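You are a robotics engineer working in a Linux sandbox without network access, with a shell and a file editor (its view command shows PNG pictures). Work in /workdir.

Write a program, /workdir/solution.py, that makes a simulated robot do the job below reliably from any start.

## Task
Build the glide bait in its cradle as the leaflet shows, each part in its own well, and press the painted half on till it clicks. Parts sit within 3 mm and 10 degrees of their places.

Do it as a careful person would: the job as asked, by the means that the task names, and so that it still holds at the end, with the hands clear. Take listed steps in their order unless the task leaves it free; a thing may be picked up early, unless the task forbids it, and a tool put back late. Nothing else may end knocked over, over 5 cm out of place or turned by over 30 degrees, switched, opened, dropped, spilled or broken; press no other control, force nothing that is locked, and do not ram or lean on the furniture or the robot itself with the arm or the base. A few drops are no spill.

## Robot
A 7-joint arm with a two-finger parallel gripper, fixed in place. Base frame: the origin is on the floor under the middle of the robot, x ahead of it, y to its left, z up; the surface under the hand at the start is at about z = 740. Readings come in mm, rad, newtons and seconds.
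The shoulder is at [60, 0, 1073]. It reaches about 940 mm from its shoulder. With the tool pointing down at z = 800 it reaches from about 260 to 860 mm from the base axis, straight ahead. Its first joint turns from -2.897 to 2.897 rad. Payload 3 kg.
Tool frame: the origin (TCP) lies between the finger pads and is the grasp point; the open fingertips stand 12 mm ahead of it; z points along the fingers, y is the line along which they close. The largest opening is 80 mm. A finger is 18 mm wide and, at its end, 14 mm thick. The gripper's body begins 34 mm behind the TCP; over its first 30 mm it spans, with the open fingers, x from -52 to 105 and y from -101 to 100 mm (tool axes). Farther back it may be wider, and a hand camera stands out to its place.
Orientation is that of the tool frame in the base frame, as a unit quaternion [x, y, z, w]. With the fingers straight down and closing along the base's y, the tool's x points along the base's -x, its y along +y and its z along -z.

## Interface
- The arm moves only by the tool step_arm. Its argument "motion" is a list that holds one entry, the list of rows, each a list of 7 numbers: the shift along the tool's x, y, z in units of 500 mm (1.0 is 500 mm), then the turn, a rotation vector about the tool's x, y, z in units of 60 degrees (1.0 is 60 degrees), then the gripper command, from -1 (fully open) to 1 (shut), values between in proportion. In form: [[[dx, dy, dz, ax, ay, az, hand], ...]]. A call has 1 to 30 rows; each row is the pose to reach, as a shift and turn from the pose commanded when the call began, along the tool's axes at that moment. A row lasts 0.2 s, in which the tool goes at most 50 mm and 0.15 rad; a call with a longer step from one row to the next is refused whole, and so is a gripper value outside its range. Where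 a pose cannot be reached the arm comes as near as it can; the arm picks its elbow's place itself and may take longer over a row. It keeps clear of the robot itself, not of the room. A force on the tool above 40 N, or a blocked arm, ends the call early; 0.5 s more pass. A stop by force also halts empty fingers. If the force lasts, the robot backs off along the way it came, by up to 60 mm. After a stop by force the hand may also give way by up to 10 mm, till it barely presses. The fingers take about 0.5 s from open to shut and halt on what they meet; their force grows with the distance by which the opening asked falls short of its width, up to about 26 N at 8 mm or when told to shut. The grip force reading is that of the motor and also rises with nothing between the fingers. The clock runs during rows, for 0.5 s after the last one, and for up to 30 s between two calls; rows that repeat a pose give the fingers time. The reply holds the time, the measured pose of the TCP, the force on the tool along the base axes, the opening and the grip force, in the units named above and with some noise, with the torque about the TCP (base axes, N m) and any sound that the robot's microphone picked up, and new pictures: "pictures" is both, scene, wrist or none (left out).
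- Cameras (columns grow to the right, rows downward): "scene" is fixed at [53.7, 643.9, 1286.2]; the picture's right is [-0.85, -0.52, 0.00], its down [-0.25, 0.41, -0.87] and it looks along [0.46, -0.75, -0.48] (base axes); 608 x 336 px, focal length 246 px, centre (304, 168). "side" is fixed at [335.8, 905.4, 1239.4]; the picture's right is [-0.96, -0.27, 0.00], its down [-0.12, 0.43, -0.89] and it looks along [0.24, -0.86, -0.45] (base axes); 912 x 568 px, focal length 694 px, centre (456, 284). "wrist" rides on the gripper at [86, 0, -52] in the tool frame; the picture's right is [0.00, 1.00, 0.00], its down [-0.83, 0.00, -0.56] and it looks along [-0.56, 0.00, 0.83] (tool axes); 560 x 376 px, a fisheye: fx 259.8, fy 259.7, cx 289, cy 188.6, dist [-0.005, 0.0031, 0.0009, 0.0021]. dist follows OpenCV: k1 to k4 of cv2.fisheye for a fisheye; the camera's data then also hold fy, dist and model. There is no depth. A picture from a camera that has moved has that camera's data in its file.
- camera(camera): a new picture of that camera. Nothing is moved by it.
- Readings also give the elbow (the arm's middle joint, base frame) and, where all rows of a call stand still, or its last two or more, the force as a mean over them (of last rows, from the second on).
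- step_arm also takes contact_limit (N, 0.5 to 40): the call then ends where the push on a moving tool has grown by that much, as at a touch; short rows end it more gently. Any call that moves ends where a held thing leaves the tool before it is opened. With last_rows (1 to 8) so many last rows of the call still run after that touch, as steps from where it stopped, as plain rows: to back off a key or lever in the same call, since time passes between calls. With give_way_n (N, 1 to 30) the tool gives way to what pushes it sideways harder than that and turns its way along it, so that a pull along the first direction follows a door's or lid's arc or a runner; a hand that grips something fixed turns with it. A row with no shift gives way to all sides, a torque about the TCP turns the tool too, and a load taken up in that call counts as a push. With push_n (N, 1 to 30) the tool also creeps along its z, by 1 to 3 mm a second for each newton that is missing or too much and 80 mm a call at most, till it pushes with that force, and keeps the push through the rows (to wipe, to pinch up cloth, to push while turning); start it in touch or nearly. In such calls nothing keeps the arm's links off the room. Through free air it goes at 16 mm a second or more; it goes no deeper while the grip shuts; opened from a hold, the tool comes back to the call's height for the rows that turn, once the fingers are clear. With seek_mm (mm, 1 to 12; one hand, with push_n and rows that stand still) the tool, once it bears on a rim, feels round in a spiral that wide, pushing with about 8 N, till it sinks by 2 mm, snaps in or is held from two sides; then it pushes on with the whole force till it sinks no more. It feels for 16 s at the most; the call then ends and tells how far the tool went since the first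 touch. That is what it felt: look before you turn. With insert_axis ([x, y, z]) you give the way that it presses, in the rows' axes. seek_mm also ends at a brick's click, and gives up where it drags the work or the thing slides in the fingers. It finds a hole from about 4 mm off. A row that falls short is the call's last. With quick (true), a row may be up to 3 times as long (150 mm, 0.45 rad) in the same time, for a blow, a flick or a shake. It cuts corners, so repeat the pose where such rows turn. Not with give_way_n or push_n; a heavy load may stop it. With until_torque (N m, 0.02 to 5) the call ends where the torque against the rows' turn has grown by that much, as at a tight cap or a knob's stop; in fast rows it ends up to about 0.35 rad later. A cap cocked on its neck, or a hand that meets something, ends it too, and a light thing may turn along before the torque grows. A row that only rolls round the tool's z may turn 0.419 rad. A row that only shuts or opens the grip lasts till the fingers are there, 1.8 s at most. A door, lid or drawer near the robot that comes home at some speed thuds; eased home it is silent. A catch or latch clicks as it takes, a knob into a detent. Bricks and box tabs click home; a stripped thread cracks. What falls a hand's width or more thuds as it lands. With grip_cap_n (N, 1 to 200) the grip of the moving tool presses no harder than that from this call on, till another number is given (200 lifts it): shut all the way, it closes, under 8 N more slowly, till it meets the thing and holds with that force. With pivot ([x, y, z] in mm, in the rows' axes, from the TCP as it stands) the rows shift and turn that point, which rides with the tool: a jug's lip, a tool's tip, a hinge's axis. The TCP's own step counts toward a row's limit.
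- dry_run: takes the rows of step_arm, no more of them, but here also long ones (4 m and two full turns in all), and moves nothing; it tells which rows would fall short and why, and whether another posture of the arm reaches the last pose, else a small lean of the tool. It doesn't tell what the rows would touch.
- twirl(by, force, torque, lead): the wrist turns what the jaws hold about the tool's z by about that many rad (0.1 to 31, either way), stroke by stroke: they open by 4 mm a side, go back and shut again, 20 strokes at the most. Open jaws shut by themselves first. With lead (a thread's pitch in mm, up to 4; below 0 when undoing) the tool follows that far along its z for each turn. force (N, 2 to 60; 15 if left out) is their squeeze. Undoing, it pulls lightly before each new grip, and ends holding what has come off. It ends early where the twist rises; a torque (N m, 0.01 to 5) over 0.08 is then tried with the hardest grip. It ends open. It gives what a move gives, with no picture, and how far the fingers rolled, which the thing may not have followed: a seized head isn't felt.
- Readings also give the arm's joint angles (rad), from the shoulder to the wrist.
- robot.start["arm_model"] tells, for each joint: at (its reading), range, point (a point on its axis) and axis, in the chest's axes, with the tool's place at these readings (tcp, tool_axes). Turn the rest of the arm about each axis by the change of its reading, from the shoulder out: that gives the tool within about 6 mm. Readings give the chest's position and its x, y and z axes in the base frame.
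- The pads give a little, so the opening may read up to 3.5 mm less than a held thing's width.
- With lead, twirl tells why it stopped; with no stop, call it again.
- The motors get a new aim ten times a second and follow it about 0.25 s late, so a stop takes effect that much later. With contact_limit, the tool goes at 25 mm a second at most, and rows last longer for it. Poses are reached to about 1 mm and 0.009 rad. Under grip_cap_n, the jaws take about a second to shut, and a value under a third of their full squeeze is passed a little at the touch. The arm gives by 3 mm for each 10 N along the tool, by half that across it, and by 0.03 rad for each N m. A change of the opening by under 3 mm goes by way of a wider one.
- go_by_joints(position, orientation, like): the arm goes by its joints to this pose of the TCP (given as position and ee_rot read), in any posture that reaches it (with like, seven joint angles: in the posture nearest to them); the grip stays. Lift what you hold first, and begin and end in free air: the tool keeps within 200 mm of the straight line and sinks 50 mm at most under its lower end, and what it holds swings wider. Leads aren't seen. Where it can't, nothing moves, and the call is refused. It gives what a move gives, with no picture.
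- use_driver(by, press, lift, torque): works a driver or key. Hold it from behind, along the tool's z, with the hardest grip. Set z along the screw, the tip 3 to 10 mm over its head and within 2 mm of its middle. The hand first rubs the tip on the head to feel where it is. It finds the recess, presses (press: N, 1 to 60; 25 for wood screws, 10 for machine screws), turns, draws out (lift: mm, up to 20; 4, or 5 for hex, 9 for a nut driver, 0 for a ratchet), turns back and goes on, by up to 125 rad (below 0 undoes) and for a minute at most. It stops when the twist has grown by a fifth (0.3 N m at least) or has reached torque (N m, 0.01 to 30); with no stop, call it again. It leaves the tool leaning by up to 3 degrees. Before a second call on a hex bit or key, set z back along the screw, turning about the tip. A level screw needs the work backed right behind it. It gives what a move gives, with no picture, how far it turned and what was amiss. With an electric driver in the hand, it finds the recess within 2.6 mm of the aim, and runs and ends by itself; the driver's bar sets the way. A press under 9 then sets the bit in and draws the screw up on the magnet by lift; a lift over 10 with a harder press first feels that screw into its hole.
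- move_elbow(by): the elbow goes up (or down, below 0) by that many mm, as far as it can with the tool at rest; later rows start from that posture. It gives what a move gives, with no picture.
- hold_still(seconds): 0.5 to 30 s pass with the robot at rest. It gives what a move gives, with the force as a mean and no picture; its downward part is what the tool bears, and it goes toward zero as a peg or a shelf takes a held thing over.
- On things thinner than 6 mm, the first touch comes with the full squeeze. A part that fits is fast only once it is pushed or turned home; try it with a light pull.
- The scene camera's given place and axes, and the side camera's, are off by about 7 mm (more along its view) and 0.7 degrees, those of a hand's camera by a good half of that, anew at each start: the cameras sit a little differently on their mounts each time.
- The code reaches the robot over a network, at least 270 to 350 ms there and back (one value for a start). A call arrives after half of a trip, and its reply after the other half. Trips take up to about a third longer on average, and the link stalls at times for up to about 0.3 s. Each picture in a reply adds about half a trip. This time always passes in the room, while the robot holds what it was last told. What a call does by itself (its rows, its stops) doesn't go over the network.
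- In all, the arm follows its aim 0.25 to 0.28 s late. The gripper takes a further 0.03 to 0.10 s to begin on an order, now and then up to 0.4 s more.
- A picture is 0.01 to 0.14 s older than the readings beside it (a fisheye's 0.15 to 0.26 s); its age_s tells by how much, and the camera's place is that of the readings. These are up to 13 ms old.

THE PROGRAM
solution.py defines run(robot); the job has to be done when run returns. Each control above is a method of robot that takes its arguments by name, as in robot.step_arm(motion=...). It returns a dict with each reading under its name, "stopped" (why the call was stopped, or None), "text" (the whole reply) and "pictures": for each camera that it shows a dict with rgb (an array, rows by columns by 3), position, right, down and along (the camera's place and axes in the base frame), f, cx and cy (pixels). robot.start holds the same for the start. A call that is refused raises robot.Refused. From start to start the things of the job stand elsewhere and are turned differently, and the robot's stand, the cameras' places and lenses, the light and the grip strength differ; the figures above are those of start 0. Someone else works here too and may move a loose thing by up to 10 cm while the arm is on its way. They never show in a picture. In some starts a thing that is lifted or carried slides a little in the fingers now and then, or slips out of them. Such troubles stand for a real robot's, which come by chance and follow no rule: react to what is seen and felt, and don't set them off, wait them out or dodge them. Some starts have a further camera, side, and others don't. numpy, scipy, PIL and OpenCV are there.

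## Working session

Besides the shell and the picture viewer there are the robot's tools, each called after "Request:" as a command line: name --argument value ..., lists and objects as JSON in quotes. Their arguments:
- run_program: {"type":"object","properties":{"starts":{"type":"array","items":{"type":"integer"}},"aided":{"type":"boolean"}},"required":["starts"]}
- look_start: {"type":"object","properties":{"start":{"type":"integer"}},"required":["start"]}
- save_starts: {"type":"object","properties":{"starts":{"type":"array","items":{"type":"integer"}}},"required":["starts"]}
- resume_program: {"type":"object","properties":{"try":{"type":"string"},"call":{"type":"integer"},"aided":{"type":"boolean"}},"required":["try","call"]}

Start 0 reads:
t: 0.0
position: [318.5, -260.7, 1072.6]
ee_rot: [0.0, 1.0, 0.0, 0.0]
ft_force: [0.7, -0.3, 0.2]
wrist_torque: [-0.01, -0.01, 0.02]
opening: 79.9
gripper_force: 0.0
joint angles: [-0.457, -0.592, -0.307, 2.611, -0.188, 1.107, -0.628]
elbow: [-52.9, 27.1, 1380.4]
chest position: [0.1, 0.1, 1073.1]
chest axes: [[1.0, 0.0, 0.0], [0.0, 1.0, 0.0], [0.0, 0.0, 1.0]]
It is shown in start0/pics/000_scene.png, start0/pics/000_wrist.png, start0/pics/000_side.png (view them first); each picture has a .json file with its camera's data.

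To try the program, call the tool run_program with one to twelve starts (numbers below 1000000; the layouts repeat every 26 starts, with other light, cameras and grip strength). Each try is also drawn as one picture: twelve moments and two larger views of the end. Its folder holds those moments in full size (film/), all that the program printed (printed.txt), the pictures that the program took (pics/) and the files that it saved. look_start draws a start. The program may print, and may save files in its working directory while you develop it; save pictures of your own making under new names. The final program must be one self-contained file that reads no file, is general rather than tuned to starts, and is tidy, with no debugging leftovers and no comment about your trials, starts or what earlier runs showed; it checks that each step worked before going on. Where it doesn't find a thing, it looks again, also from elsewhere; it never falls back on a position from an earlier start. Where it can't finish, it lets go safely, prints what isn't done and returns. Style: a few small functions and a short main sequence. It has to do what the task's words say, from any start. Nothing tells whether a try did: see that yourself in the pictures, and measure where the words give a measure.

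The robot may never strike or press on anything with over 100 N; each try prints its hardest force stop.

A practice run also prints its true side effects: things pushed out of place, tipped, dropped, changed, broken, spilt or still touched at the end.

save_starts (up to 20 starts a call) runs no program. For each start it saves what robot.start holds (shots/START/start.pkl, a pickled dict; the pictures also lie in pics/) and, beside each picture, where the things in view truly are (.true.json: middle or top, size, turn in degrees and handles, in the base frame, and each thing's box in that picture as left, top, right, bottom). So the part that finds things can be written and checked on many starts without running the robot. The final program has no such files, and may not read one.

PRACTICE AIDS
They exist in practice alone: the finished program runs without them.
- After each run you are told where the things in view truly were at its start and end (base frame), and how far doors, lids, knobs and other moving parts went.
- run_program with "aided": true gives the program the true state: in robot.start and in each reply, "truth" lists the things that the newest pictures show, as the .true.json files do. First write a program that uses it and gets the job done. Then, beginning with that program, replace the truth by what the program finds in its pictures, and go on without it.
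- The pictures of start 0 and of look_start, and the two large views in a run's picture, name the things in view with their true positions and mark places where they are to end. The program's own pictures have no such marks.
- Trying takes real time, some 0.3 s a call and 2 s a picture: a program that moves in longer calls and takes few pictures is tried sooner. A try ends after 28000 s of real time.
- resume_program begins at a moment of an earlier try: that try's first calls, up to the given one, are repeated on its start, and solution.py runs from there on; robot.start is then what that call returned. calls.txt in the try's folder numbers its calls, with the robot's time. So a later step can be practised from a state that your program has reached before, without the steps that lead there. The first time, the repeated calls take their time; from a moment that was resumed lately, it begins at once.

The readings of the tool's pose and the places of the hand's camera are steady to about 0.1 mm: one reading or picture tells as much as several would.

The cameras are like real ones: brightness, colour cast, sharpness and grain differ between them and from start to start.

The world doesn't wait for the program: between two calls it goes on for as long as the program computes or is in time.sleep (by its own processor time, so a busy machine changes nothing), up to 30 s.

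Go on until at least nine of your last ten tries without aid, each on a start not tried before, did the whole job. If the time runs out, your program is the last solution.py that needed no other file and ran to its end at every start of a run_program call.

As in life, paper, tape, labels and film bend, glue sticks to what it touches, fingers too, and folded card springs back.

```bash
cd /workdir; ls -laR . | head -50; cat start0/pics/*.json; nproc; free -g; python3 -V
```

```text
.:
total 16
drwxr-xr-x  4 agent agent 4096 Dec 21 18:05 .
drwxr-xr-x 22 root  root  4096 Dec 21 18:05 ..
drwxr-xr-x  2 agent agent 4096 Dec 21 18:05 pics
drwxr-xr-x  3 agent agent 4096 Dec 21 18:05 start0

./pics:
total 8
drwxr-xr-x 2 agent agent 4096 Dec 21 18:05 .
drwxr-xr-x 4 agent agent 4096 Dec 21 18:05 ..

./start0:
total 12
drwxr-xr-x 3 agent agent 4096 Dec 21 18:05 .
drwxr-xr-x 4 agent agent 4096 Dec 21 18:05 ..
drwxr-xr-x 2 agent agent 4096 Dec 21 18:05 pics

./start0/pics:
total 1208
drwxr-xr-x 2 agent agent   4096 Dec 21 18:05 .
drwxr-xr-x 3 agent agent   4096 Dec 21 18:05 ..
-rw-r--r-- 1 agent agent    196 Jan  1  1970 000_scene.json
-rw-r--r-- 1 agent agent 281670 Jan  1  1970 000_scene.png
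-rw-r--r-- 1 agent agent    194 Jan  1  1970 000_side.json
-rw-r--r-- 1 agent agent 685488 Jan  1  1970 000_side.png
-rw-r--r-- 1 agent agent    270 Jan  1  1970 000_wrist.json
-rw-r--r-- 1 agent agent 244744 Jan  1  1970 000_wrist.png
{"position": [53.7, 643.9, 1286.2], "right": [-0.8537, -0.5207, 0.0], "down": [-0.2523, 0.4137, -0.8748], "along": [0.4555, -0.7468, -0.4846], "f": 245.7, "cx": 304.0, "cy": 168.0, "age_s": 0.095}{"position": [335.8, 905.4, 1239.4], "right": [-0.9623, -0.2719, 0.0], "down": [-0.1224, 0.4331, -0.893], "along": [0.2428, -0.8594, -0.45], "f": 693.7, "cx": 456.0, "cy": 284.0, "age_s": 0.105}{"position": [233.0, -261.8, 1125.6], "right": [-0.0003, 1.0, 0.0015], "down": [0.8269, -0.0005, 0.5622], "along": [0.5622, 0.0014, -0.8269], "f": 259.8, "cx": 289.0, "cy": 188.6, "fy": 259.7, "dist": [-0.005, 0.0031, 0.0009, 0.0021], "model": "fisheye", "age_s": 0.193}2
               total        used        free      shared  buff/cache   available
Mem:               3           0           3           0           0           3
Swap:              0           0           0
Python 3.13.15
```

View /workdir/start0/pics/000_scene.png

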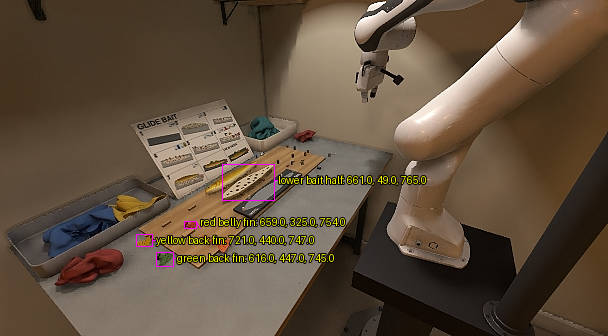

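View /workdir/start0/pics/000_wrist.png

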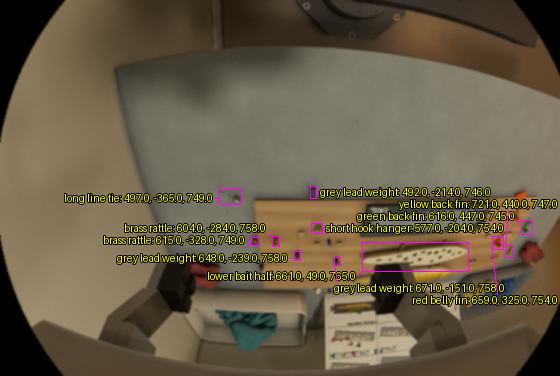

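View /workdir/start0/pics/000_side.png

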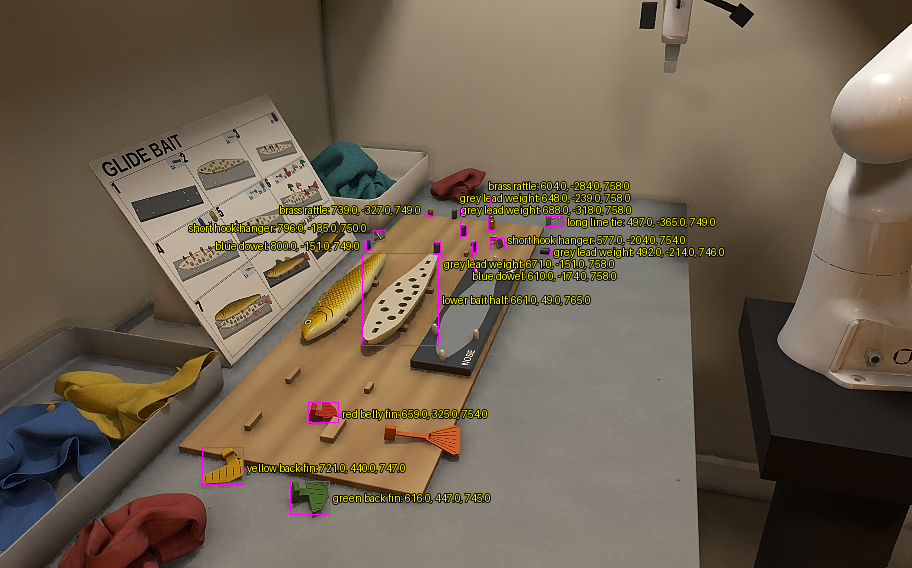

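Request:
save_starts --starts '[0,1,2,3,4,5,6,7,8,9,10,11,12]'

```text
shots/0: start.pkl, pics/000_scene.true.json, pics/000_wrist.true.json, pics/000_side.true.json
shots/1: start.pkl, pics/000_scene.true.json, pics/000_wrist.true.json, pics/000_side.true.json
shots/2: start.pkl, pics/000_scene.true.json, pics/000_wrist.true.json, pics/000_side.true.json
shots/3: start.pkl, pics/000_scene.true.json, pics/000_wrist.true.json, pics/000_side.true.json
shots/4: start.pkl, pics/000_scene.true.json, pics/000_wrist.true.json, pics/000_side.true.json
shots/5: start.pkl, pics/000_scene.true.json, pics/000_wrist.true.json, pics/000_side.true.json
shots/6: start.pkl, pics/000_scene.true.json, pics/000_wrist.true.json, pics/000_side.true.json
shots/7: start.pkl, pics/000_scene.true.json, pics/000_wrist.true.json, pics/000_side.true.json
shots/8: start.pkl, pics/000_scene.true.json, pics/000_wrist.true.json, pics/000_side.true.json
shots/9: start.pkl, pics/000_scene.true.json, pics/000_wrist.true.json, pics/000_side.true.json
shots/10: start.pkl, pics/000_scene.true.json, pics/000_wrist.true.json, pics/000_side.true.json
shots/11: start.pkl, pics/000_scene.true.json, pics/000_wrist.true.json, pics/000_side.true.json
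shots/12: start.pkl, pics/000_scene.true.json, pics/000_wrist.true.json, pics/000_side.true.json
```

```bash
cd /workdir; ls -R shots/0; cat shots/0/pics/000_side.true.json; echo; cat shots/0/pics/000_wrist.true.json; echo;  cat shots/0/pics/000_scene.true.json; python3 -c "
import pickle
d=pickle.load(open('shots/0/start.pkl','rb'))
for k,v in d.items():
    if k=='pictures':
        for c,p in v.items(): print(c,{a:(b if a!='rgb' else b.shape) for a,b in p.items()})
    else: print(k,v)
"; pip list 2>/dev/null
```

```text
shots/0:
pics
start.pkl

shots/0/pics:
000_scene.json
000_scene.png
000_scene.true.json
000_side.json
000_side.png
000_side.true.json
000_wrist.json
000_wrist.png
000_wrist.true.json
{"time_s": 0.0, "things": [{"name": "lower bait half", "centre": [661.0, 49.0, 765.0], "size": [290.0, 58.0, 16.0], "yaw": -90.0, "tilt": 0, "foot_top_z": [757.0, 773.0], "box": [362, 253, 438, 345]}, {"name": "grey lead weight", "centre": [492.0, -214.0, 746.0], "size": [12.0, 12.0, 18.0], "yaw": -91.0, "tilt": 90, "foot_top_z": [738.0, 753.0], "box": [539, 247, 550, 255]}, {"name": "grey lead weight", "centre": [688.0, -318.0, 758.0], "size": [12.0, 12.0, 18.0], "yaw": 177.0, "tilt": 0, "foot_top_z": [749.0, 767.0], "box": [451, 209, 457, 219]}, {"name": "grey lead weight", "centre": [671.0, -151.0, 758.0], "size": [12.0, 12.0, 18.0], "yaw": 145.0, "tilt": 0, "foot_top_z": [749.0, 767.0], "box": [433, 242, 440, 254]}, {"name": "grey lead weight", "centre": [648.0, -239.0, 758.0], "size": [12.0, 12.0, 18.0], "yaw": -127.0, "tilt": 0, "foot_top_z": [749.0, 767.0], "box": [460, 225, 466, 236]}, {"name": "brass rattle", "centre": [604.0, -284.0, 758.0], "size": [12.0, 12.0, 18.0], "yaw": 156.0, "tilt": 0, "foot_top_z": [749.0, 767.0], "box": [488, 219, 495, 230]}, {"name":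 "brass rattle", "centre": [739.0, -327.0, 749.0], "size": [12.0, 12.0, 18.0], "yaw": 147.0, "tilt": 0, "foot_top_z": [740.0, 758.0], "box": [427, 209, 433, 216]}, {"name": "brass rattle", "centre": [615.0, -328.0, 749.0], "size": [12.0, 12.0, 18.0], "yaw": -90.0, "tilt": 0, "foot_top_z": [740.0, 758.0]}, {"name": "blue dowel", "centre": [800.0, -151.0, 749.0], "size": [8.0, 8.0, 18.0], "yaw": -116.0, "tilt": 0, "foot_top_z": [740.0, 758.0], "box": [366, 239, 371, 250]}, {"name": "blue dowel", "centre": [610.0, -174.0, 758.0], "size": [8.0, 8.0, 18.0], "yaw": -76.0, "tilt": 0, "foot_top_z": [749.0, 767.0], "box": [472, 241, 476, 252]}, {"name": "short hook hanger", "centre": [796.0, -185.0, 750.0], "size": [12.0, 25.0, 18.0], "yaw": 66.0, "tilt": 48, "foot_top_z": [734.0, 765.0], "box": [373, 230, 385, 241]}, {"name": "short hook hanger", "centre": [577.0, -204.0, 754.0], "size": [12.0, 25.0, 18.0], "yaw": 57.0, "tilt": 23, "foot_top_z": [741.0, 768.0], "box": [490, 238, 504, 249]}, {"name": "long line tie", "centre": [497.0, -365.0, 749.0], "size": [44.0, 10.0, 18.0], "yaw": 53.0, "tilt": 0, "foot_top_z": [740.0, 758.0], "box": [545, 216, 563, 226]}, {"name": "green back fin", "centre": [616.0, 447.0, 745.0], "size": [46.0, 37.0, 18.0], "yaw": 125.0, "tilt": 15, "foot_top_z": [731.0, 759.0], "box": [290, 481, 329, 514]}, {"name": "yellow back fin", "centre": [721.0, 440.0, 747.0], "size": [46.0, 32.0, 18.0], "yaw": 47.0, "tilt": 33, "foot_top_z": [726.0, 769.0], "box": [202, 447, 243, 484]}, {"name": "red belly fin", "centre": [659.0, 325.0, 754.0], "size": [33.0, 32.0, 18.0], "yaw": -71.0, "tilt": 17, "foot_top_z": [741.0, 768.0], "box": [308, 402, 338, 422]}]}
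{"time_s": 0.0, "things": [{"name": "lower bait half", "centre": [661.0, 49.0, 765.0], "size": [290.0, 58.0, 16.0], "yaw": -90.0, "tilt": 0, "foot_top_z": [757.0, 773.0], "box": [362, 242, 468, 271]}, {"name": "grey lead weight", "centre": [492.0, -214.0, 746.0], "size": [12.0, 12.0, 18.0], "yaw": -91.0, "tilt": 90, "foot_top_z": [738.0, 753.0], "box": [310, 186, 316, 198]}, {"name": "grey lead weight", "centre": [688.0, -318.0, 758.0], "size": [12.0, 12.0, 18.0], "yaw": 177.0, "tilt": 0, "foot_top_z": [749.0, 767.0]}, {"name": "grey lead weight", "centre": [671.0, -151.0, 758.0], "size": [12.0, 12.0, 18.0], "yaw": 145.0, "tilt": 0, "foot_top_z": [749.0, 767.0], "box": [334, 257, 340, 265]}, {"name": "grey lead weight", "centre": [648.0, -239.0, 758.0], "size": [12.0, 12.0, 18.0], "yaw": -127.0, "tilt": 0, "foot_top_z": [749.0, 767.0], "box": [294, 251, 300, 260]}, {"name": "brass rattle", "centre": [604.0, -284.0, 758.0], "size": [12.0, 12.0, 18.0], "yaw": 156.0, "tilt": 0, "foot_top_z": [749.0, 767.0], "box": [272, 236, 279, 246]}, {"name": "brass rattle", "centre": [739.0, -327.0, 749.0], "size": [12.0, 12.0, 18.0], "yaw": 147.0, "tilt": 0, "foot_top_z": [740.0, 758.0]}, {"name": "brass rattle", "centre": [615.0, -328.0, 749.0], "size": [12.0, 12.0, 18.0], "yaw": -90.0, "tilt": 0, "foot_top_z": [740.0, 758.0], "box": [251, 237, 259, 245]}, {"name": "blue dowel", "centre": [800.0, -151.0, 749.0], "size": [8.0, 8.0, 18.0], "yaw": -116.0, "tilt": 0, "foot_top_z": [740.0, 758.0]}, {"name": "blue dowel", "centre": [610.0, -174.0, 758.0], "size": [8.0, 8.0, 18.0], "yaw": -76.0, "tilt": 0, "foot_top_z": [749.0, 767.0]}, {"name": "short hook hanger", "centre": [796.0, -185.0, 750.0], "size": [12.0, 25.0, 18.0], "yaw": 66.0, "tilt": 48, "foot_top_z": [734.0, 765.0]}, {"name":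 "short hook hanger", "centre": [577.0, -204.0, 754.0], "size": [12.0, 25.0, 18.0], "yaw": 57.0, "tilt": 23, "foot_top_z": [741.0, 768.0], "box": [311, 223, 322, 233]}, {"name": "long line tie", "centre": [497.0, -365.0, 749.0], "size": [44.0, 10.0, 18.0], "yaw": 53.0, "tilt": 0, "foot_top_z": [740.0, 758.0], "box": [219, 189, 241, 204]}, {"name": "green back fin", "centre": [616.0, 447.0, 745.0], "size": [46.0, 37.0, 18.0], "yaw": 125.0, "tilt": 15, "foot_top_z": [731.0, 759.0], "box": [521, 220, 532, 234]}, {"name": "yellow back fin", "centre": [721.0, 440.0, 747.0], "size": [46.0, 32.0, 18.0], "yaw": 47.0, "tilt": 33, "foot_top_z": [726.0, 769.0], "box": [505, 245, 512, 257]}, {"name": "red belly fin", "centre": [659.0, 325.0, 754.0], "size": [33.0, 32.0, 18.0], "yaw": -71.0, "tilt": 17, "foot_top_z": [741.0, 768.0], "box": [492, 236, 503, 249]}]}
{"time_s": 0.0, "things": [{"name": "lower bait half", "centre": [661.0, 49.0, 765.0], "size": [290.0, 58.0, 16.0], "yaw": -90.0, "tilt": 0, "foot_top_z": [757.0, 773.0], "box": [222, 164, 274, 200]}, {"name": "grey lead weight", "centre": [492.0, -214.0, 746.0], "size": [12.0, 12.0, 18.0], "yaw": -91.0, "tilt": 90, "foot_top_z": [738.0, 753.0]}, {"name": "grey lead weight", "centre": [688.0, -318.0, 758.0], "size": [12.0, 12.0, 18.0], "yaw": 177.0, "tilt": 0, "foot_top_z": [749.0, 767.0]}, {"name": "grey lead weight", "centre": [671.0, -151.0, 758.0], "size": [12.0, 12.0, 18.0], "yaw": 145.0, "tilt": 0, "foot_top_z": [749.0, 767.0]}, {"name": "grey lead weight", "centre": [648.0, -239.0, 758.0], "size": [12.0, 12.0, 18.0], "yaw": -127.0, "tilt": 0, "foot_top_z": [749.0, 767.0]}, {"name": "brass rattle", "centre": [604.0, -284.0, 758.0], "size": [12.0, 12.0, 18.0], "yaw": 156.0, "tilt": 0, "foot_top_z": [749.0, 767.0]}, {"name":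 "brass rattle", "centre": [739.0, -327.0, 749.0], "size": [12.0, 12.0, 18.0], "yaw": 147.0, "tilt": 0, "foot_top_z": [740.0, 758.0]}, {"name": "brass rattle", "centre": [615.0, -328.0, 749.0], "size": [12.0, 12.0, 18.0], "yaw": -90.0, "tilt": 0, "foot_top_z": [740.0, 758.0]}, {"name": "blue dowel", "centre": [800.0, -151.0, 749.0], "size": [8.0, 8.0, 18.0], "yaw": -116.0, "tilt": 0, "foot_top_z": [740.0, 758.0]}, {"name": "blue dowel", "centre": [610.0, -174.0, 758.0], "size": [8.0, 8.0, 18.0], "yaw": -76.0, "tilt": 0, "foot_top_z": [749.0, 767.0]}, {"name": "short hook hanger", "centre": [796.0, -185.0, 750.0], "size": [12.0, 25.0, 18.0], "yaw": 66.0, "tilt": 48, "foot_top_z": [734.0, 765.0]}, {"name": "short hook hanger", "centre": [577.0, -204.0, 754.0], "size": [12.0, 25.0, 18.0], "yaw": 57.0, "tilt": 23, "foot_top_z": [741.0, 768.0]}, {"name": "long line tie", "centre": [497.0, -365.0, 749.0], "size": [44.0, 10.0, 18.0], "yaw": 53.0, "tilt": 0, "foot_top_z": [740.0, 758.0]}, {"name": "green back fin", "centre": [616.0, 447.0, 745.0], "size": [46.0, 37.0, 18.0], "yaw": 125.0, "tilt": 15, "foot_top_z": [731.0, 759.0], "box": [156, 252, 173, 266]}, {"name": "yellow back fin", "centre": [721.0, 440.0, 747.0], "size": [46.0, 32.0, 18.0], "yaw": 47.0, "tilt": 33, "foot_top_z": [726.0, 769.0], "box": [136, 234, 152, 246]}, {"name": "red belly fin", "centre": [659.0, 325.0, 754.0], "size": [33.0, 32.0, 18.0], "yaw": -71.0, "tilt": 17, "foot_top_z": [741.0, 768.0], "box": [184, 221, 196, 228]}]}stopped None
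text t: 0.0
position: [318.5, -260.7, 1072.6]
ee_rot: [0.0, 1.0, 0.0, 0.0]
ft_force: [0.7, -0.3, 0.2]
wrist_torque: [-0.01, -0.01, 0.02]
opening: 79.9
gripper_force: 0.0
joint angles: [-0.457, -0.592, -0.307, 2.611, -0.188, 1.107, -0.628]
elbow: [-52.9, 27.1, 1380.4]
chest position: [0.1, 0.1, 1073.1]
chest axes: [[1.0, 0.0, 0.0], [0.0, 1.0, 0.0], [0.0, 0.0, 1.0]]
t 0.0
position [318.5, -260.7, 1072.6]
ee_rot [0.0, 1.0, 0.0, 0.0]
ft_force [0.7, -0.3, 0.2]
wrist_torque [-0.01, -0.01, 0.02]
opening 79.9
gripper_force 0.0
joint angles [-0.457, -0.592, -0.307, 2.611, -0.188, 1.107, -0.628]
elbow [-52.9, 27.1, 1380.4]
chest position [0.1, 0.1, 1073.1]
chest axes [[1.0, 0.0, 0.0], [0.0, 1.0, 0.0], [0.0, 0.0, 1.0]]
scene {'position': array([  53.7,  643.9, 1286.2]), 'right': array([-0.8537, -0.5207,  0.    ]), 'down': array([-0.2523,  0.4137, -0.8748]), 'along': array([ 0.4555, -0.7468, -0.4846]), 'f': 245.7, 'cx': 304.0, 'cy': 168.0, 'age_s': 0.095, 'rgb': (336, 608, 3)}
wrist {'position': array([ 233. , -261.8, 1125.6]), 'right': array([-3.0e-04,  1.0e+00,  1.5e-03]), 'down': array([ 8.269e-01, -5.000e-04,  5.622e-01]), 'along': array([ 0.5622,  0.0014, -0.8269]), 'f': 259.8, 'cx': 289.0, 'cy': 188.6, 'fy': 259.7, 'dist': array([-0.005 ,  0.0031,  0.0009,  0.0021]), 'model': 'fisheye', 'age_s': 0.193, 'rgb': (376, 560, 3)}
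side {'position': array([ 335.8,  905.4, 1239.4]), 'right': array([-0.9623, -0.2719,  0.    ]), 'down': array([-0.1224,  0.4331, -0.893 ]), 'along': array([ 0.2428, -0.8594, -0.45  ]), 'f': 693.7, 'cx': 456.0, 'cy': 284.0, 'age_s': 0.105, 'rgb': (568, 912, 3)}
arm_model {'at': [-0.4571, -0.59167, -0.30648, 2.61189, -0.18919, 1.10741, -0.62832], 'range': [[-2.86234, 2.86234], [-1.72788, 1.72788], [-2.86234, 2.86234], [0.10472, 3.03687], [-2.86234, 2.86234], [-0.57596, 3.12414], [-3.64774, 2.07694]], 'point': [[60.0, 0.0, 0.0], [60.0, 0.0, 0.0], [-98.2, 77.8, 262.3], [-50.6, 26.6, 306.2], [247.4, -209.1, 206.8], [247.4, -209.1, 206.8], [318.6, -260.8, 99.7]], 'axis': [[0.0, 0.0, 1.0], [0.4413, 0.8974, 0.0], [-0.5005, 0.2461, 0.83], [0.6455, 0.745, 0.1683], [0.7234, -0.5257, -0.4475], [0.5879, 0.8089, 0.0002], [-0.0004, 0.0005, -1.0]], 'slides': [False, False, False, False, False, False, False], 'tcp': [318.6, -260.7, -0.3], 'tool_axes': [[-1.0, 0.0001, 0.0004], [0.0001, 1.0, 0.0005], [-0.0004, 0.0005, -1.0]]}
```

```bash
cd /workdir; python3 -c "
from PIL import Image
im=Image.open('shots/0/pics/000_side.png')
im.crop((70,80,350,380)).resize((1120,1200),Image.LANCZOS).save('/tmp/a.png')
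im.crop((270,190,590,400)).resize((1280,840),Image.LANCZOS).save('/tmp/b.png')
W=Image.new('RGB',(912*2,568*3))
for i in range(6):
    W.paste(Image.open(f'shots/{i+1}/pics/000_side.png'),((i%2)*912,(i//2)*568))
W.save('/tmp/c.png')
"; python3 -c "import cv2,scipy,numpy;print(cv2.__version__,scipy.__version__,numpy.__version__)"; python3 -c "import torch"; python3 -c "import sklearn"; python3 -c "import matplotlib"; which gcc g++ cc
```

```text
4.12.0 1.16.1 2.3.5Traceback (most recent call last):
  File "<string>", line 1, in <module>
    import torch
ModuleNotFoundError: No module named 'torch'
Traceback (most recent call last):
  File "<string>", line 1, in <module>
    import sklearn
ModuleNotFoundError: No module named 'sklearn'
Traceback (most recent call last):
  File "<string>", line 1, in <module>
    import matplotlib
ModuleNotFoundError: No module named 'matplotlib'
which: no gcc in (/usr/local/sbin:/usr/local/bin:/usr/sbin:/usr/bin:/sbin:/bin)
which: no g++ in (/usr/local/sbin:/usr/local/bin:/usr/sbin:/usr/bin:/sbin:/bin)
which: no cc in (/usr/local/sbin:/usr/local/bin:/usr/sbin:/usr/bin:/sbin:/bin)
```

View /tmp/a.png

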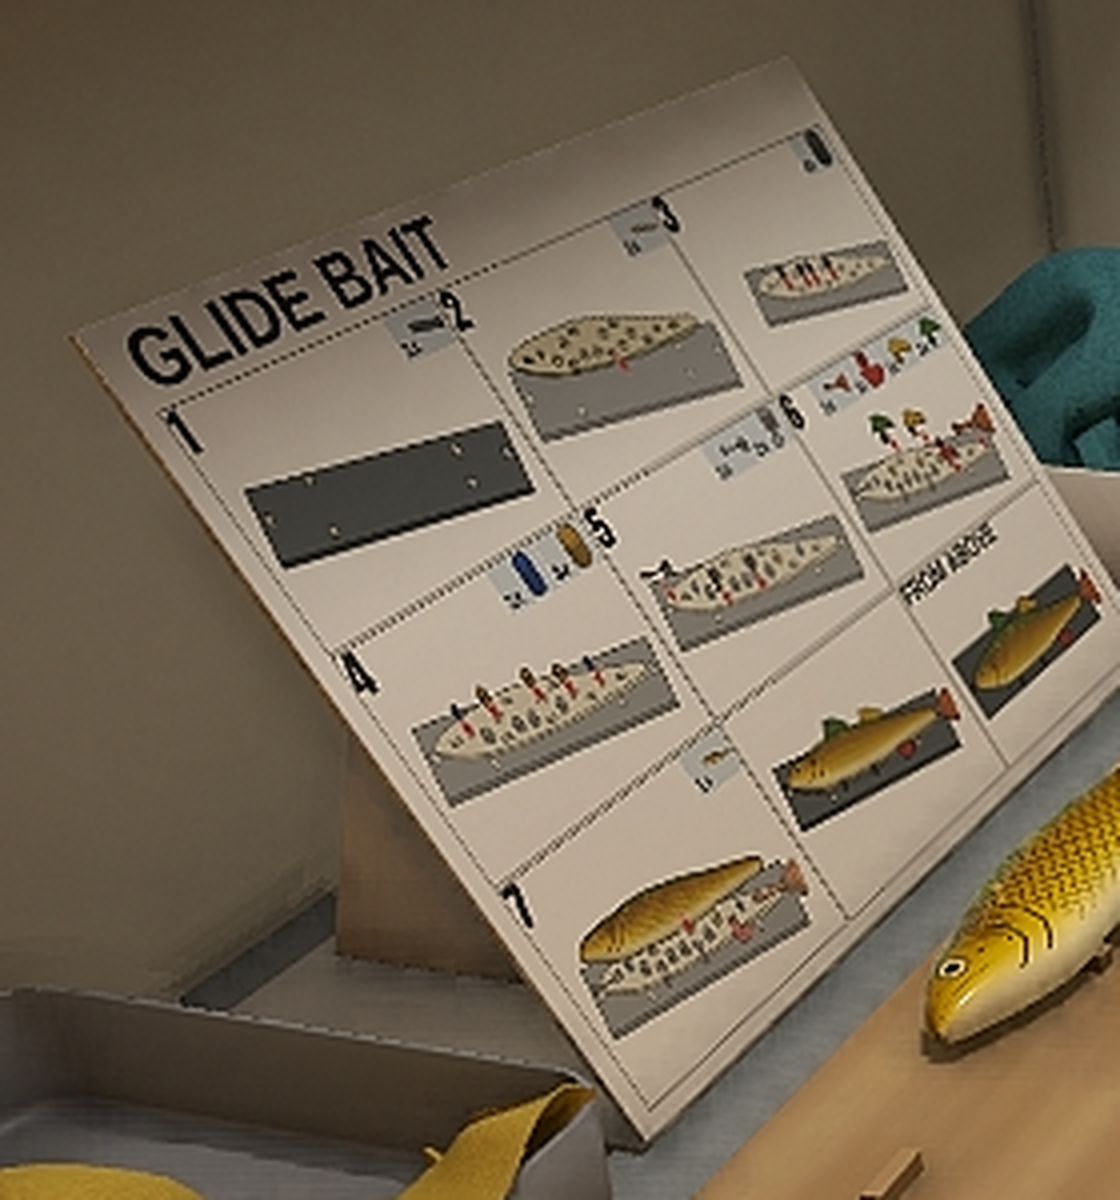

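View /tmp/b.png

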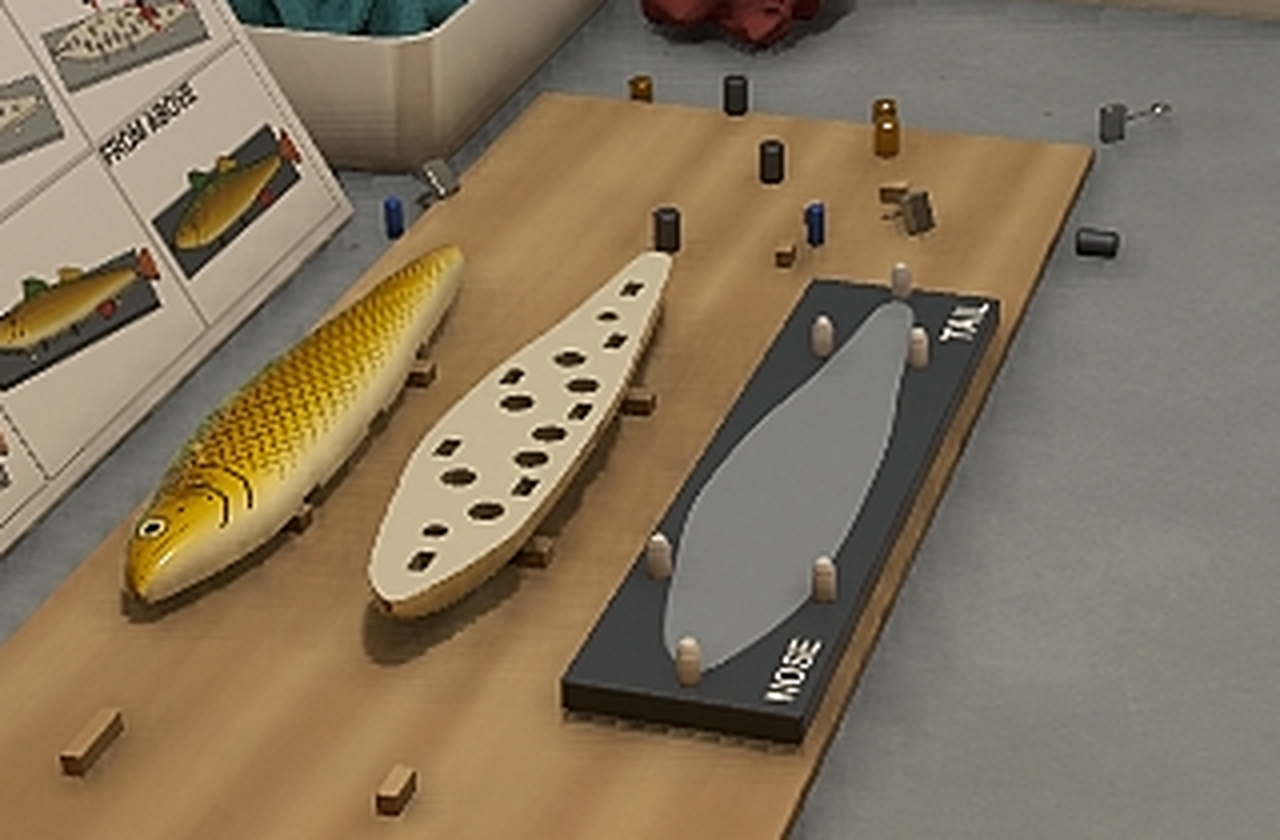

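View /tmp/c.png

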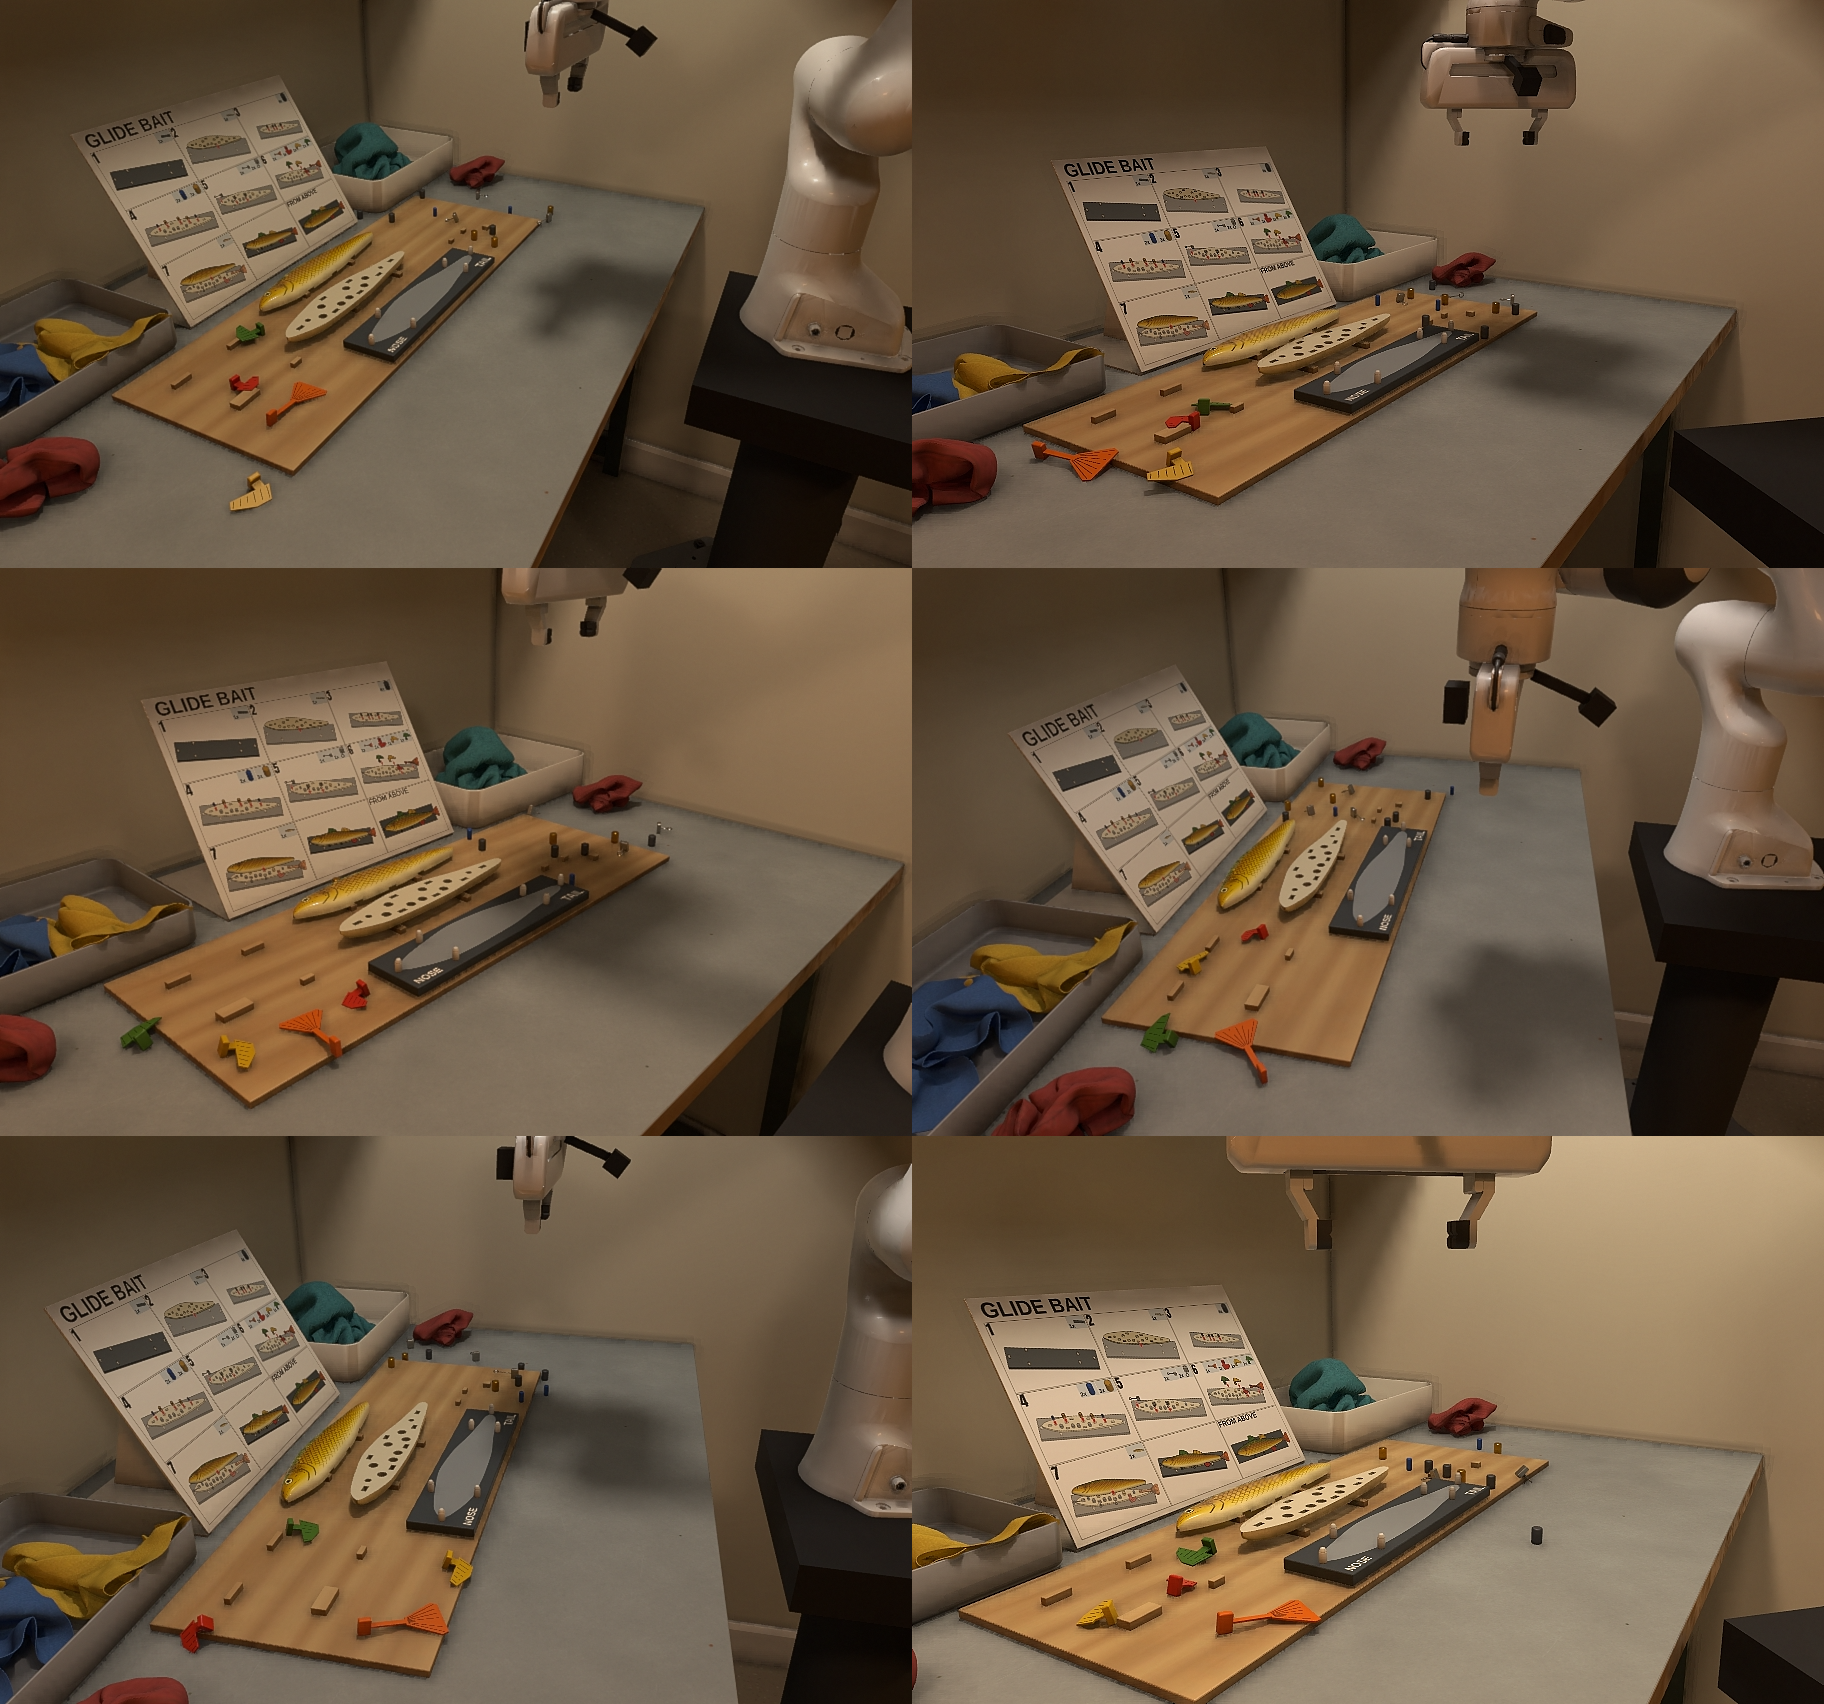

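Request:
save_starts --starts '[13,14,15,16,17,18,19,20,21,22,23,24,25]'

```text
shots/13: start.pkl, pics/000_scene.true.json, pics/000_wrist.true.json, pics/000_side.true.json
shots/14: start.pkl, pics/000_scene.true.json, pics/000_wrist.true.json, pics/000_side.true.json
shots/15: start.pkl, pics/000_scene.true.json, pics/000_wrist.true.json, pics/000_side.true.json
shots/16: start.pkl, pics/000_scene.true.json, pics/000_wrist.true.json, pics/000_side.true.json
shots/17: start.pkl, pics/000_scene.true.json, pics/000_wrist.true.json, pics/000_side.true.json
shots/18: start.pkl, pics/000_scene.true.json, pics/000_wrist.true.json, pics/000_side.true.json
shots/19: start.pkl, pics/000_scene.true.json, pics/000_wrist.true.json, pics/000_side.true.json
shots/20: start.pkl, pics/000_scene.true.json, pics/000_wrist.true.json, pics/000_side.true.json
shots/21: start.pkl, pics/000_scene.true.json, pics/000_wrist.true.json, pics/000_side.true.json
shots/22: start.pkl, pics/000_scene.true.json, pics/000_wrist.true.json, pics/000_side.true.json
shots/23: start.pkl, pics/000_scene.true.json, pics/000_wrist.true.json, pics/000_side.true.json
shots/24: start.pkl, pics/000_scene.true.json, pics/000_wrist.true.json, pics/000_side.true.json
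shots/25: start.pkl, pics/000_scene.true.json, pics/000_wrist.true.json, pics/000_side.true.json
```

```bash
cd /workdir; cat > truthsum.py <<'E'
import json,glob,pickle,collections
allt=collections.defaultdict(list)
for s in range(26):
    T={}
    for f in glob.glob(f'shots/{s}/pics/*.true.json'):
        for t in json.load(open(f))['things']:
            T[(t['name'],tuple(t['centre']))]=t
    d=pickle.load(open(f'shots/{s}/start.pkl','rb'))
    lb=[t for t in T.values() if t['name'].startswith('lower')]
    print(s,len(T),list(d['pictures']),d['position'],d['ee_rot'],lb[0]['centre'] if lb else None,lb[0]['yaw'] if lb else None)
    for t in T.values(): allt[t['name']].append((s,t))
for n,l in allt.items():
    print(n,len(l),set(tuple(t['size']) for s,t in l))
    print('  tilts',sorted(t['tilt'] for s,t in l))
E
python3 truthsum.py
```

```text
0 16 ['scene', 'wrist', 'side'] [318.5, -260.7, 1072.6] [0.0, 1.0, 0.0, 0.0] [661.0, 49.0, 765.0] -90.0
1 16 ['scene', 'wrist', 'side'] [397.8, 101.3, 1061.9] [0.0, 1.0, 0.0, 0.0] [656.0, 253.0, 765.0] -90.0
2 16 ['scene', 'wrist', 'side'] [453.7, 316.7, 1037.6] [0.0, 1.0, 0.0, 0.0] [468.0, 537.0, 765.0] -45.0
3 16 ['scene', 'wrist', 'side'] [550.1, -27.6, 1097.3] [0.0, 1.0, 0.0, 0.0] [661.0, 99.0, 765.0] -90.0
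4 16 ['scene', 'wrist', 'side'] [403.9, 387.7, 1005.1] [0.0, 1.0, 0.0, 0.0] [661.0, 199.0, 765.0] -90.0
5 16 ['scene', 'wrist', 'side'] [493.2, -18.6, 1059.1] [0.0, 1.0, 0.0, 0.0] [661.0, 99.0, 765.0] -90.0
6 16 ['scene', 'wrist', 'side'] [126.7, 518.0, 1063.6] [0.0, 1.0, 0.001, 0.0] [503.0, 502.0, 765.0] -45.0
7 16 ['scene', 'wrist', 'side'] [372.2, -321.7, 1074.3] [-0.001, 1.0, 0.001, 0.0] [661.0, 99.0, 765.0] -90.0
8 16 ['scene', 'wrist', 'side'] [406.4, -5.8, 1024.1] [0.0, 1.0, 0.0, 0.0] [661.0, 199.0, 765.0] -90.0
9 16 ['scene', 'wrist', 'side'] [179.8, 433.1, 1094.1] [0.0, 1.0, 0.0, 0.0] [468.0, 537.0, 765.0] -45.0
10 16 ['scene', 'wrist', 'side'] [432.1, -220.6, 1017.6] [0.0, 1.0, 0.0, 0.0] [661.0, 149.0, 765.0] -90.0
11 16 ['scene', 'wrist', 'side'] [178.0, 342.2, 1048.9] [0.0, 1.0, 0.0, 0.0] [503.0, 502.0, 765.0] -45.0
12 16 ['scene', 'wrist', 'side'] [432.4, 275.7, 1014.3] [0.0, 1.0, 0.0, 0.0] [503.0, 502.0, 765.0] -45.0
13 16 ['scene', 'wrist', 'side'] [439.8, 204.6, 1083.2] [0.0, 1.0, 0.0, 0.0] [661.0, -1.0, 765.0] -90.0
14 16 ['scene', 'wrist', 'side'] [355.6, -313.3, 1054.1] [-0.001, 1.0, 0.0, 0.0] [661.0, 99.0, 765.0] -90.0
15 16 ['scene', 'wrist', 'side'] [334.8, 418.4, 1004.3] [0.0, 1.0, 0.0, 0.0] [661.0, 199.0, 765.0] -90.0
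16 16 ['scene', 'wrist', 'side'] [26.0, 473.6, 993.6] [0.0, 1.0, 0.0, 0.0] [433.0, 573.0, 765.0] -45.0
17 16 ['scene', 'wrist', 'side'] [440.4, 186.0, 1041.0] [0.0, 1.0, 0.0, 0.0] [711.0, 99.0, 765.0] -90.0
18 16 ['scene', 'wrist', 'side'] [457.2, 198.7, 1025.2] [0.0, 1.0, 0.0, 0.0] [661.0, 49.0, 765.0] -90.0
19 16 ['scene', 'wrist', 'side'] [430.3, 155.9, 1007.3] [-0.001, 1.0, 0.0, 0.0] [661.0, -51.0, 765.0] -90.0
20 16 ['scene', 'wrist', 'side'] [417.9, 246.8, 1012.7] [0.0, 1.0, 0.0, 0.0] [661.0, 149.0, 765.0] -90.0
21 16 ['scene', 'wrist', 'side'] [154.2, 380.9, 1035.2] [0.0, 1.0, 0.0, 0.0] [433.0, 573.0, 765.0] -45.0
22 16 ['scene', 'wrist', 'side'] [519.5, -129.7, 1063.9] [0.0, 1.0, 0.0, 0.0] [661.0, 49.0, 765.0] -90.0
23 16 ['scene', 'wrist', 'side'] [478.0, 0.7, 1053.3] [0.0, 1.0, 0.0, 0.0] [433.0, 573.0, 765.0] -45.0
24 16 ['scene', 'wrist', 'side'] [31.9, 462.9, 1096.2] [0.0, 1.0, 0.0, 0.0] [397.0, 608.0, 765.0] -45.0
25 16 ['scene', 'wrist', 'side'] [349.7, 382.7, 1094.1] [0.0, 1.0, 0.0, 0.0] [661.0, 149.0, 765.0] -90.0
lower bait half 26 {(290.0, 58.0, 16.0)}
  tilts [0, 0, 0, 0, 0, 0, 0, 0, 0, 0, 0, 0, 0, 0, 0, 0, 0, 0, 0, 0, 0, 0, 0, 0, 0, 0]
grey lead weight 104 {(12.0, 12.0, 18.0)}
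  tilts [0, 0, 0, 0, 0, 0, 0, 0, 0, 0, 0, 0, 0, 0, 0, 0, 0, 0, 0, 0, 0, 0, 0, 0, 0, 0, 0, 0, 0, 0, 0, 0, 0, 0, 0, 0, 0, 0, 0, 0, 0, 0, 0, 0, 0, 0, 0, 0, 0, 0, 0, 0, 0, 0, 0, 0, 0, 0, 0, 0, 0, 0, 0, 0, 0, 0, 0, 0, 0, 0, 0, 0, 0, 0, 0, 0, 0, 0, 0, 0, 0, 0, 0, 0, 0, 0, 0, 0, 0, 0, 0, 0, 0, 0, 0, 0, 0, 90, 90, 90, 90, 90, 90, 90]
brass rattle 77 {(12.0, 12.0, 18.0)}
  tilts [0, 0, 0, 0, 0, 0, 0, 0, 0, 0, 0, 0, 0, 0, 0, 0, 0, 0, 0, 0, 0, 0, 0, 0, 0, 0, 0, 0, 0, 0, 0, 0, 0, 0, 0, 0, 0, 0, 0, 0, 0, 0, 0, 0, 0, 0, 0, 0, 0, 0, 0, 0, 0, 0, 0, 0, 0, 0, 0, 0, 0, 0, 0, 0, 0, 0, 0, 0, 0, 0, 0, 0, 0, 90, 90, 90, 90]
blue dowel 50 {(8.0, 8.0, 18.0)}
  tilts [0, 0, 0, 0, 0, 0, 0, 0, 0, 0, 0, 0, 0, 0, 0, 0, 0, 0, 0, 0, 0, 0, 0, 0, 0, 0, 0, 0, 0, 0, 0, 0, 0, 0, 0, 0, 0, 0, 0, 0, 0, 0, 0, 0, 0, 0, 0, 0, 0, 0]
short hook hanger 52 {(12.0, 25.0, 18.0)}
  tilts [0, 0, 0, 0, 0, 0, 0, 0, 0, 0, 0, 0, 0, 0, 0, 0, 0, 2, 2, 23, 23, 23, 23, 23, 23, 23, 23, 23, 23, 23, 23, 23, 23, 23, 23, 23, 23, 23, 23, 23, 23, 23, 23, 23, 23, 25, 48, 48, 48, 90, 90, 90]
long line tie 26 {(44.0, 10.0, 18.0)}
  tilts [0, 0, 0, 0, 0, 0, 0, 0, 0, 0, 0, 0, 0, 0, 0, 0, 0, 0, 0, 0, 1, 1, 26, 27, 90, 90]
green back fin 26 {(46.0, 37.0, 18.0)}
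  tilts [0, 0, 0, 0, 2, 15, 15, 15, 15, 15, 15, 15, 15, 15, 15, 15, 15, 15, 15, 15, 15, 15, 16, 19, 25, 31]
yellow back fin 26 {(46.0, 32.0, 18.0)}
  tilts [0, 2, 18, 18, 18, 18, 18, 18, 18, 18, 18, 18, 18, 18, 18, 18, 18, 18, 18, 18, 18, 18, 18, 22, 33, 37]
red belly fin 26 {(33.0, 32.0, 18.0)}
  tilts [0, 0, 0, 0, 1, 2, 17, 17, 17, 17, 17, 17, 17, 17, 17, 17, 17, 17, 17, 17, 17, 17, 17, 17, 41, 42]
orange tail fin 2 {(83.0, 48.0, 18.0)}
  tilts [10, 14]
upper bait half 1 {(290.0, 58.0, 16.0)}
  tilts [0]
```

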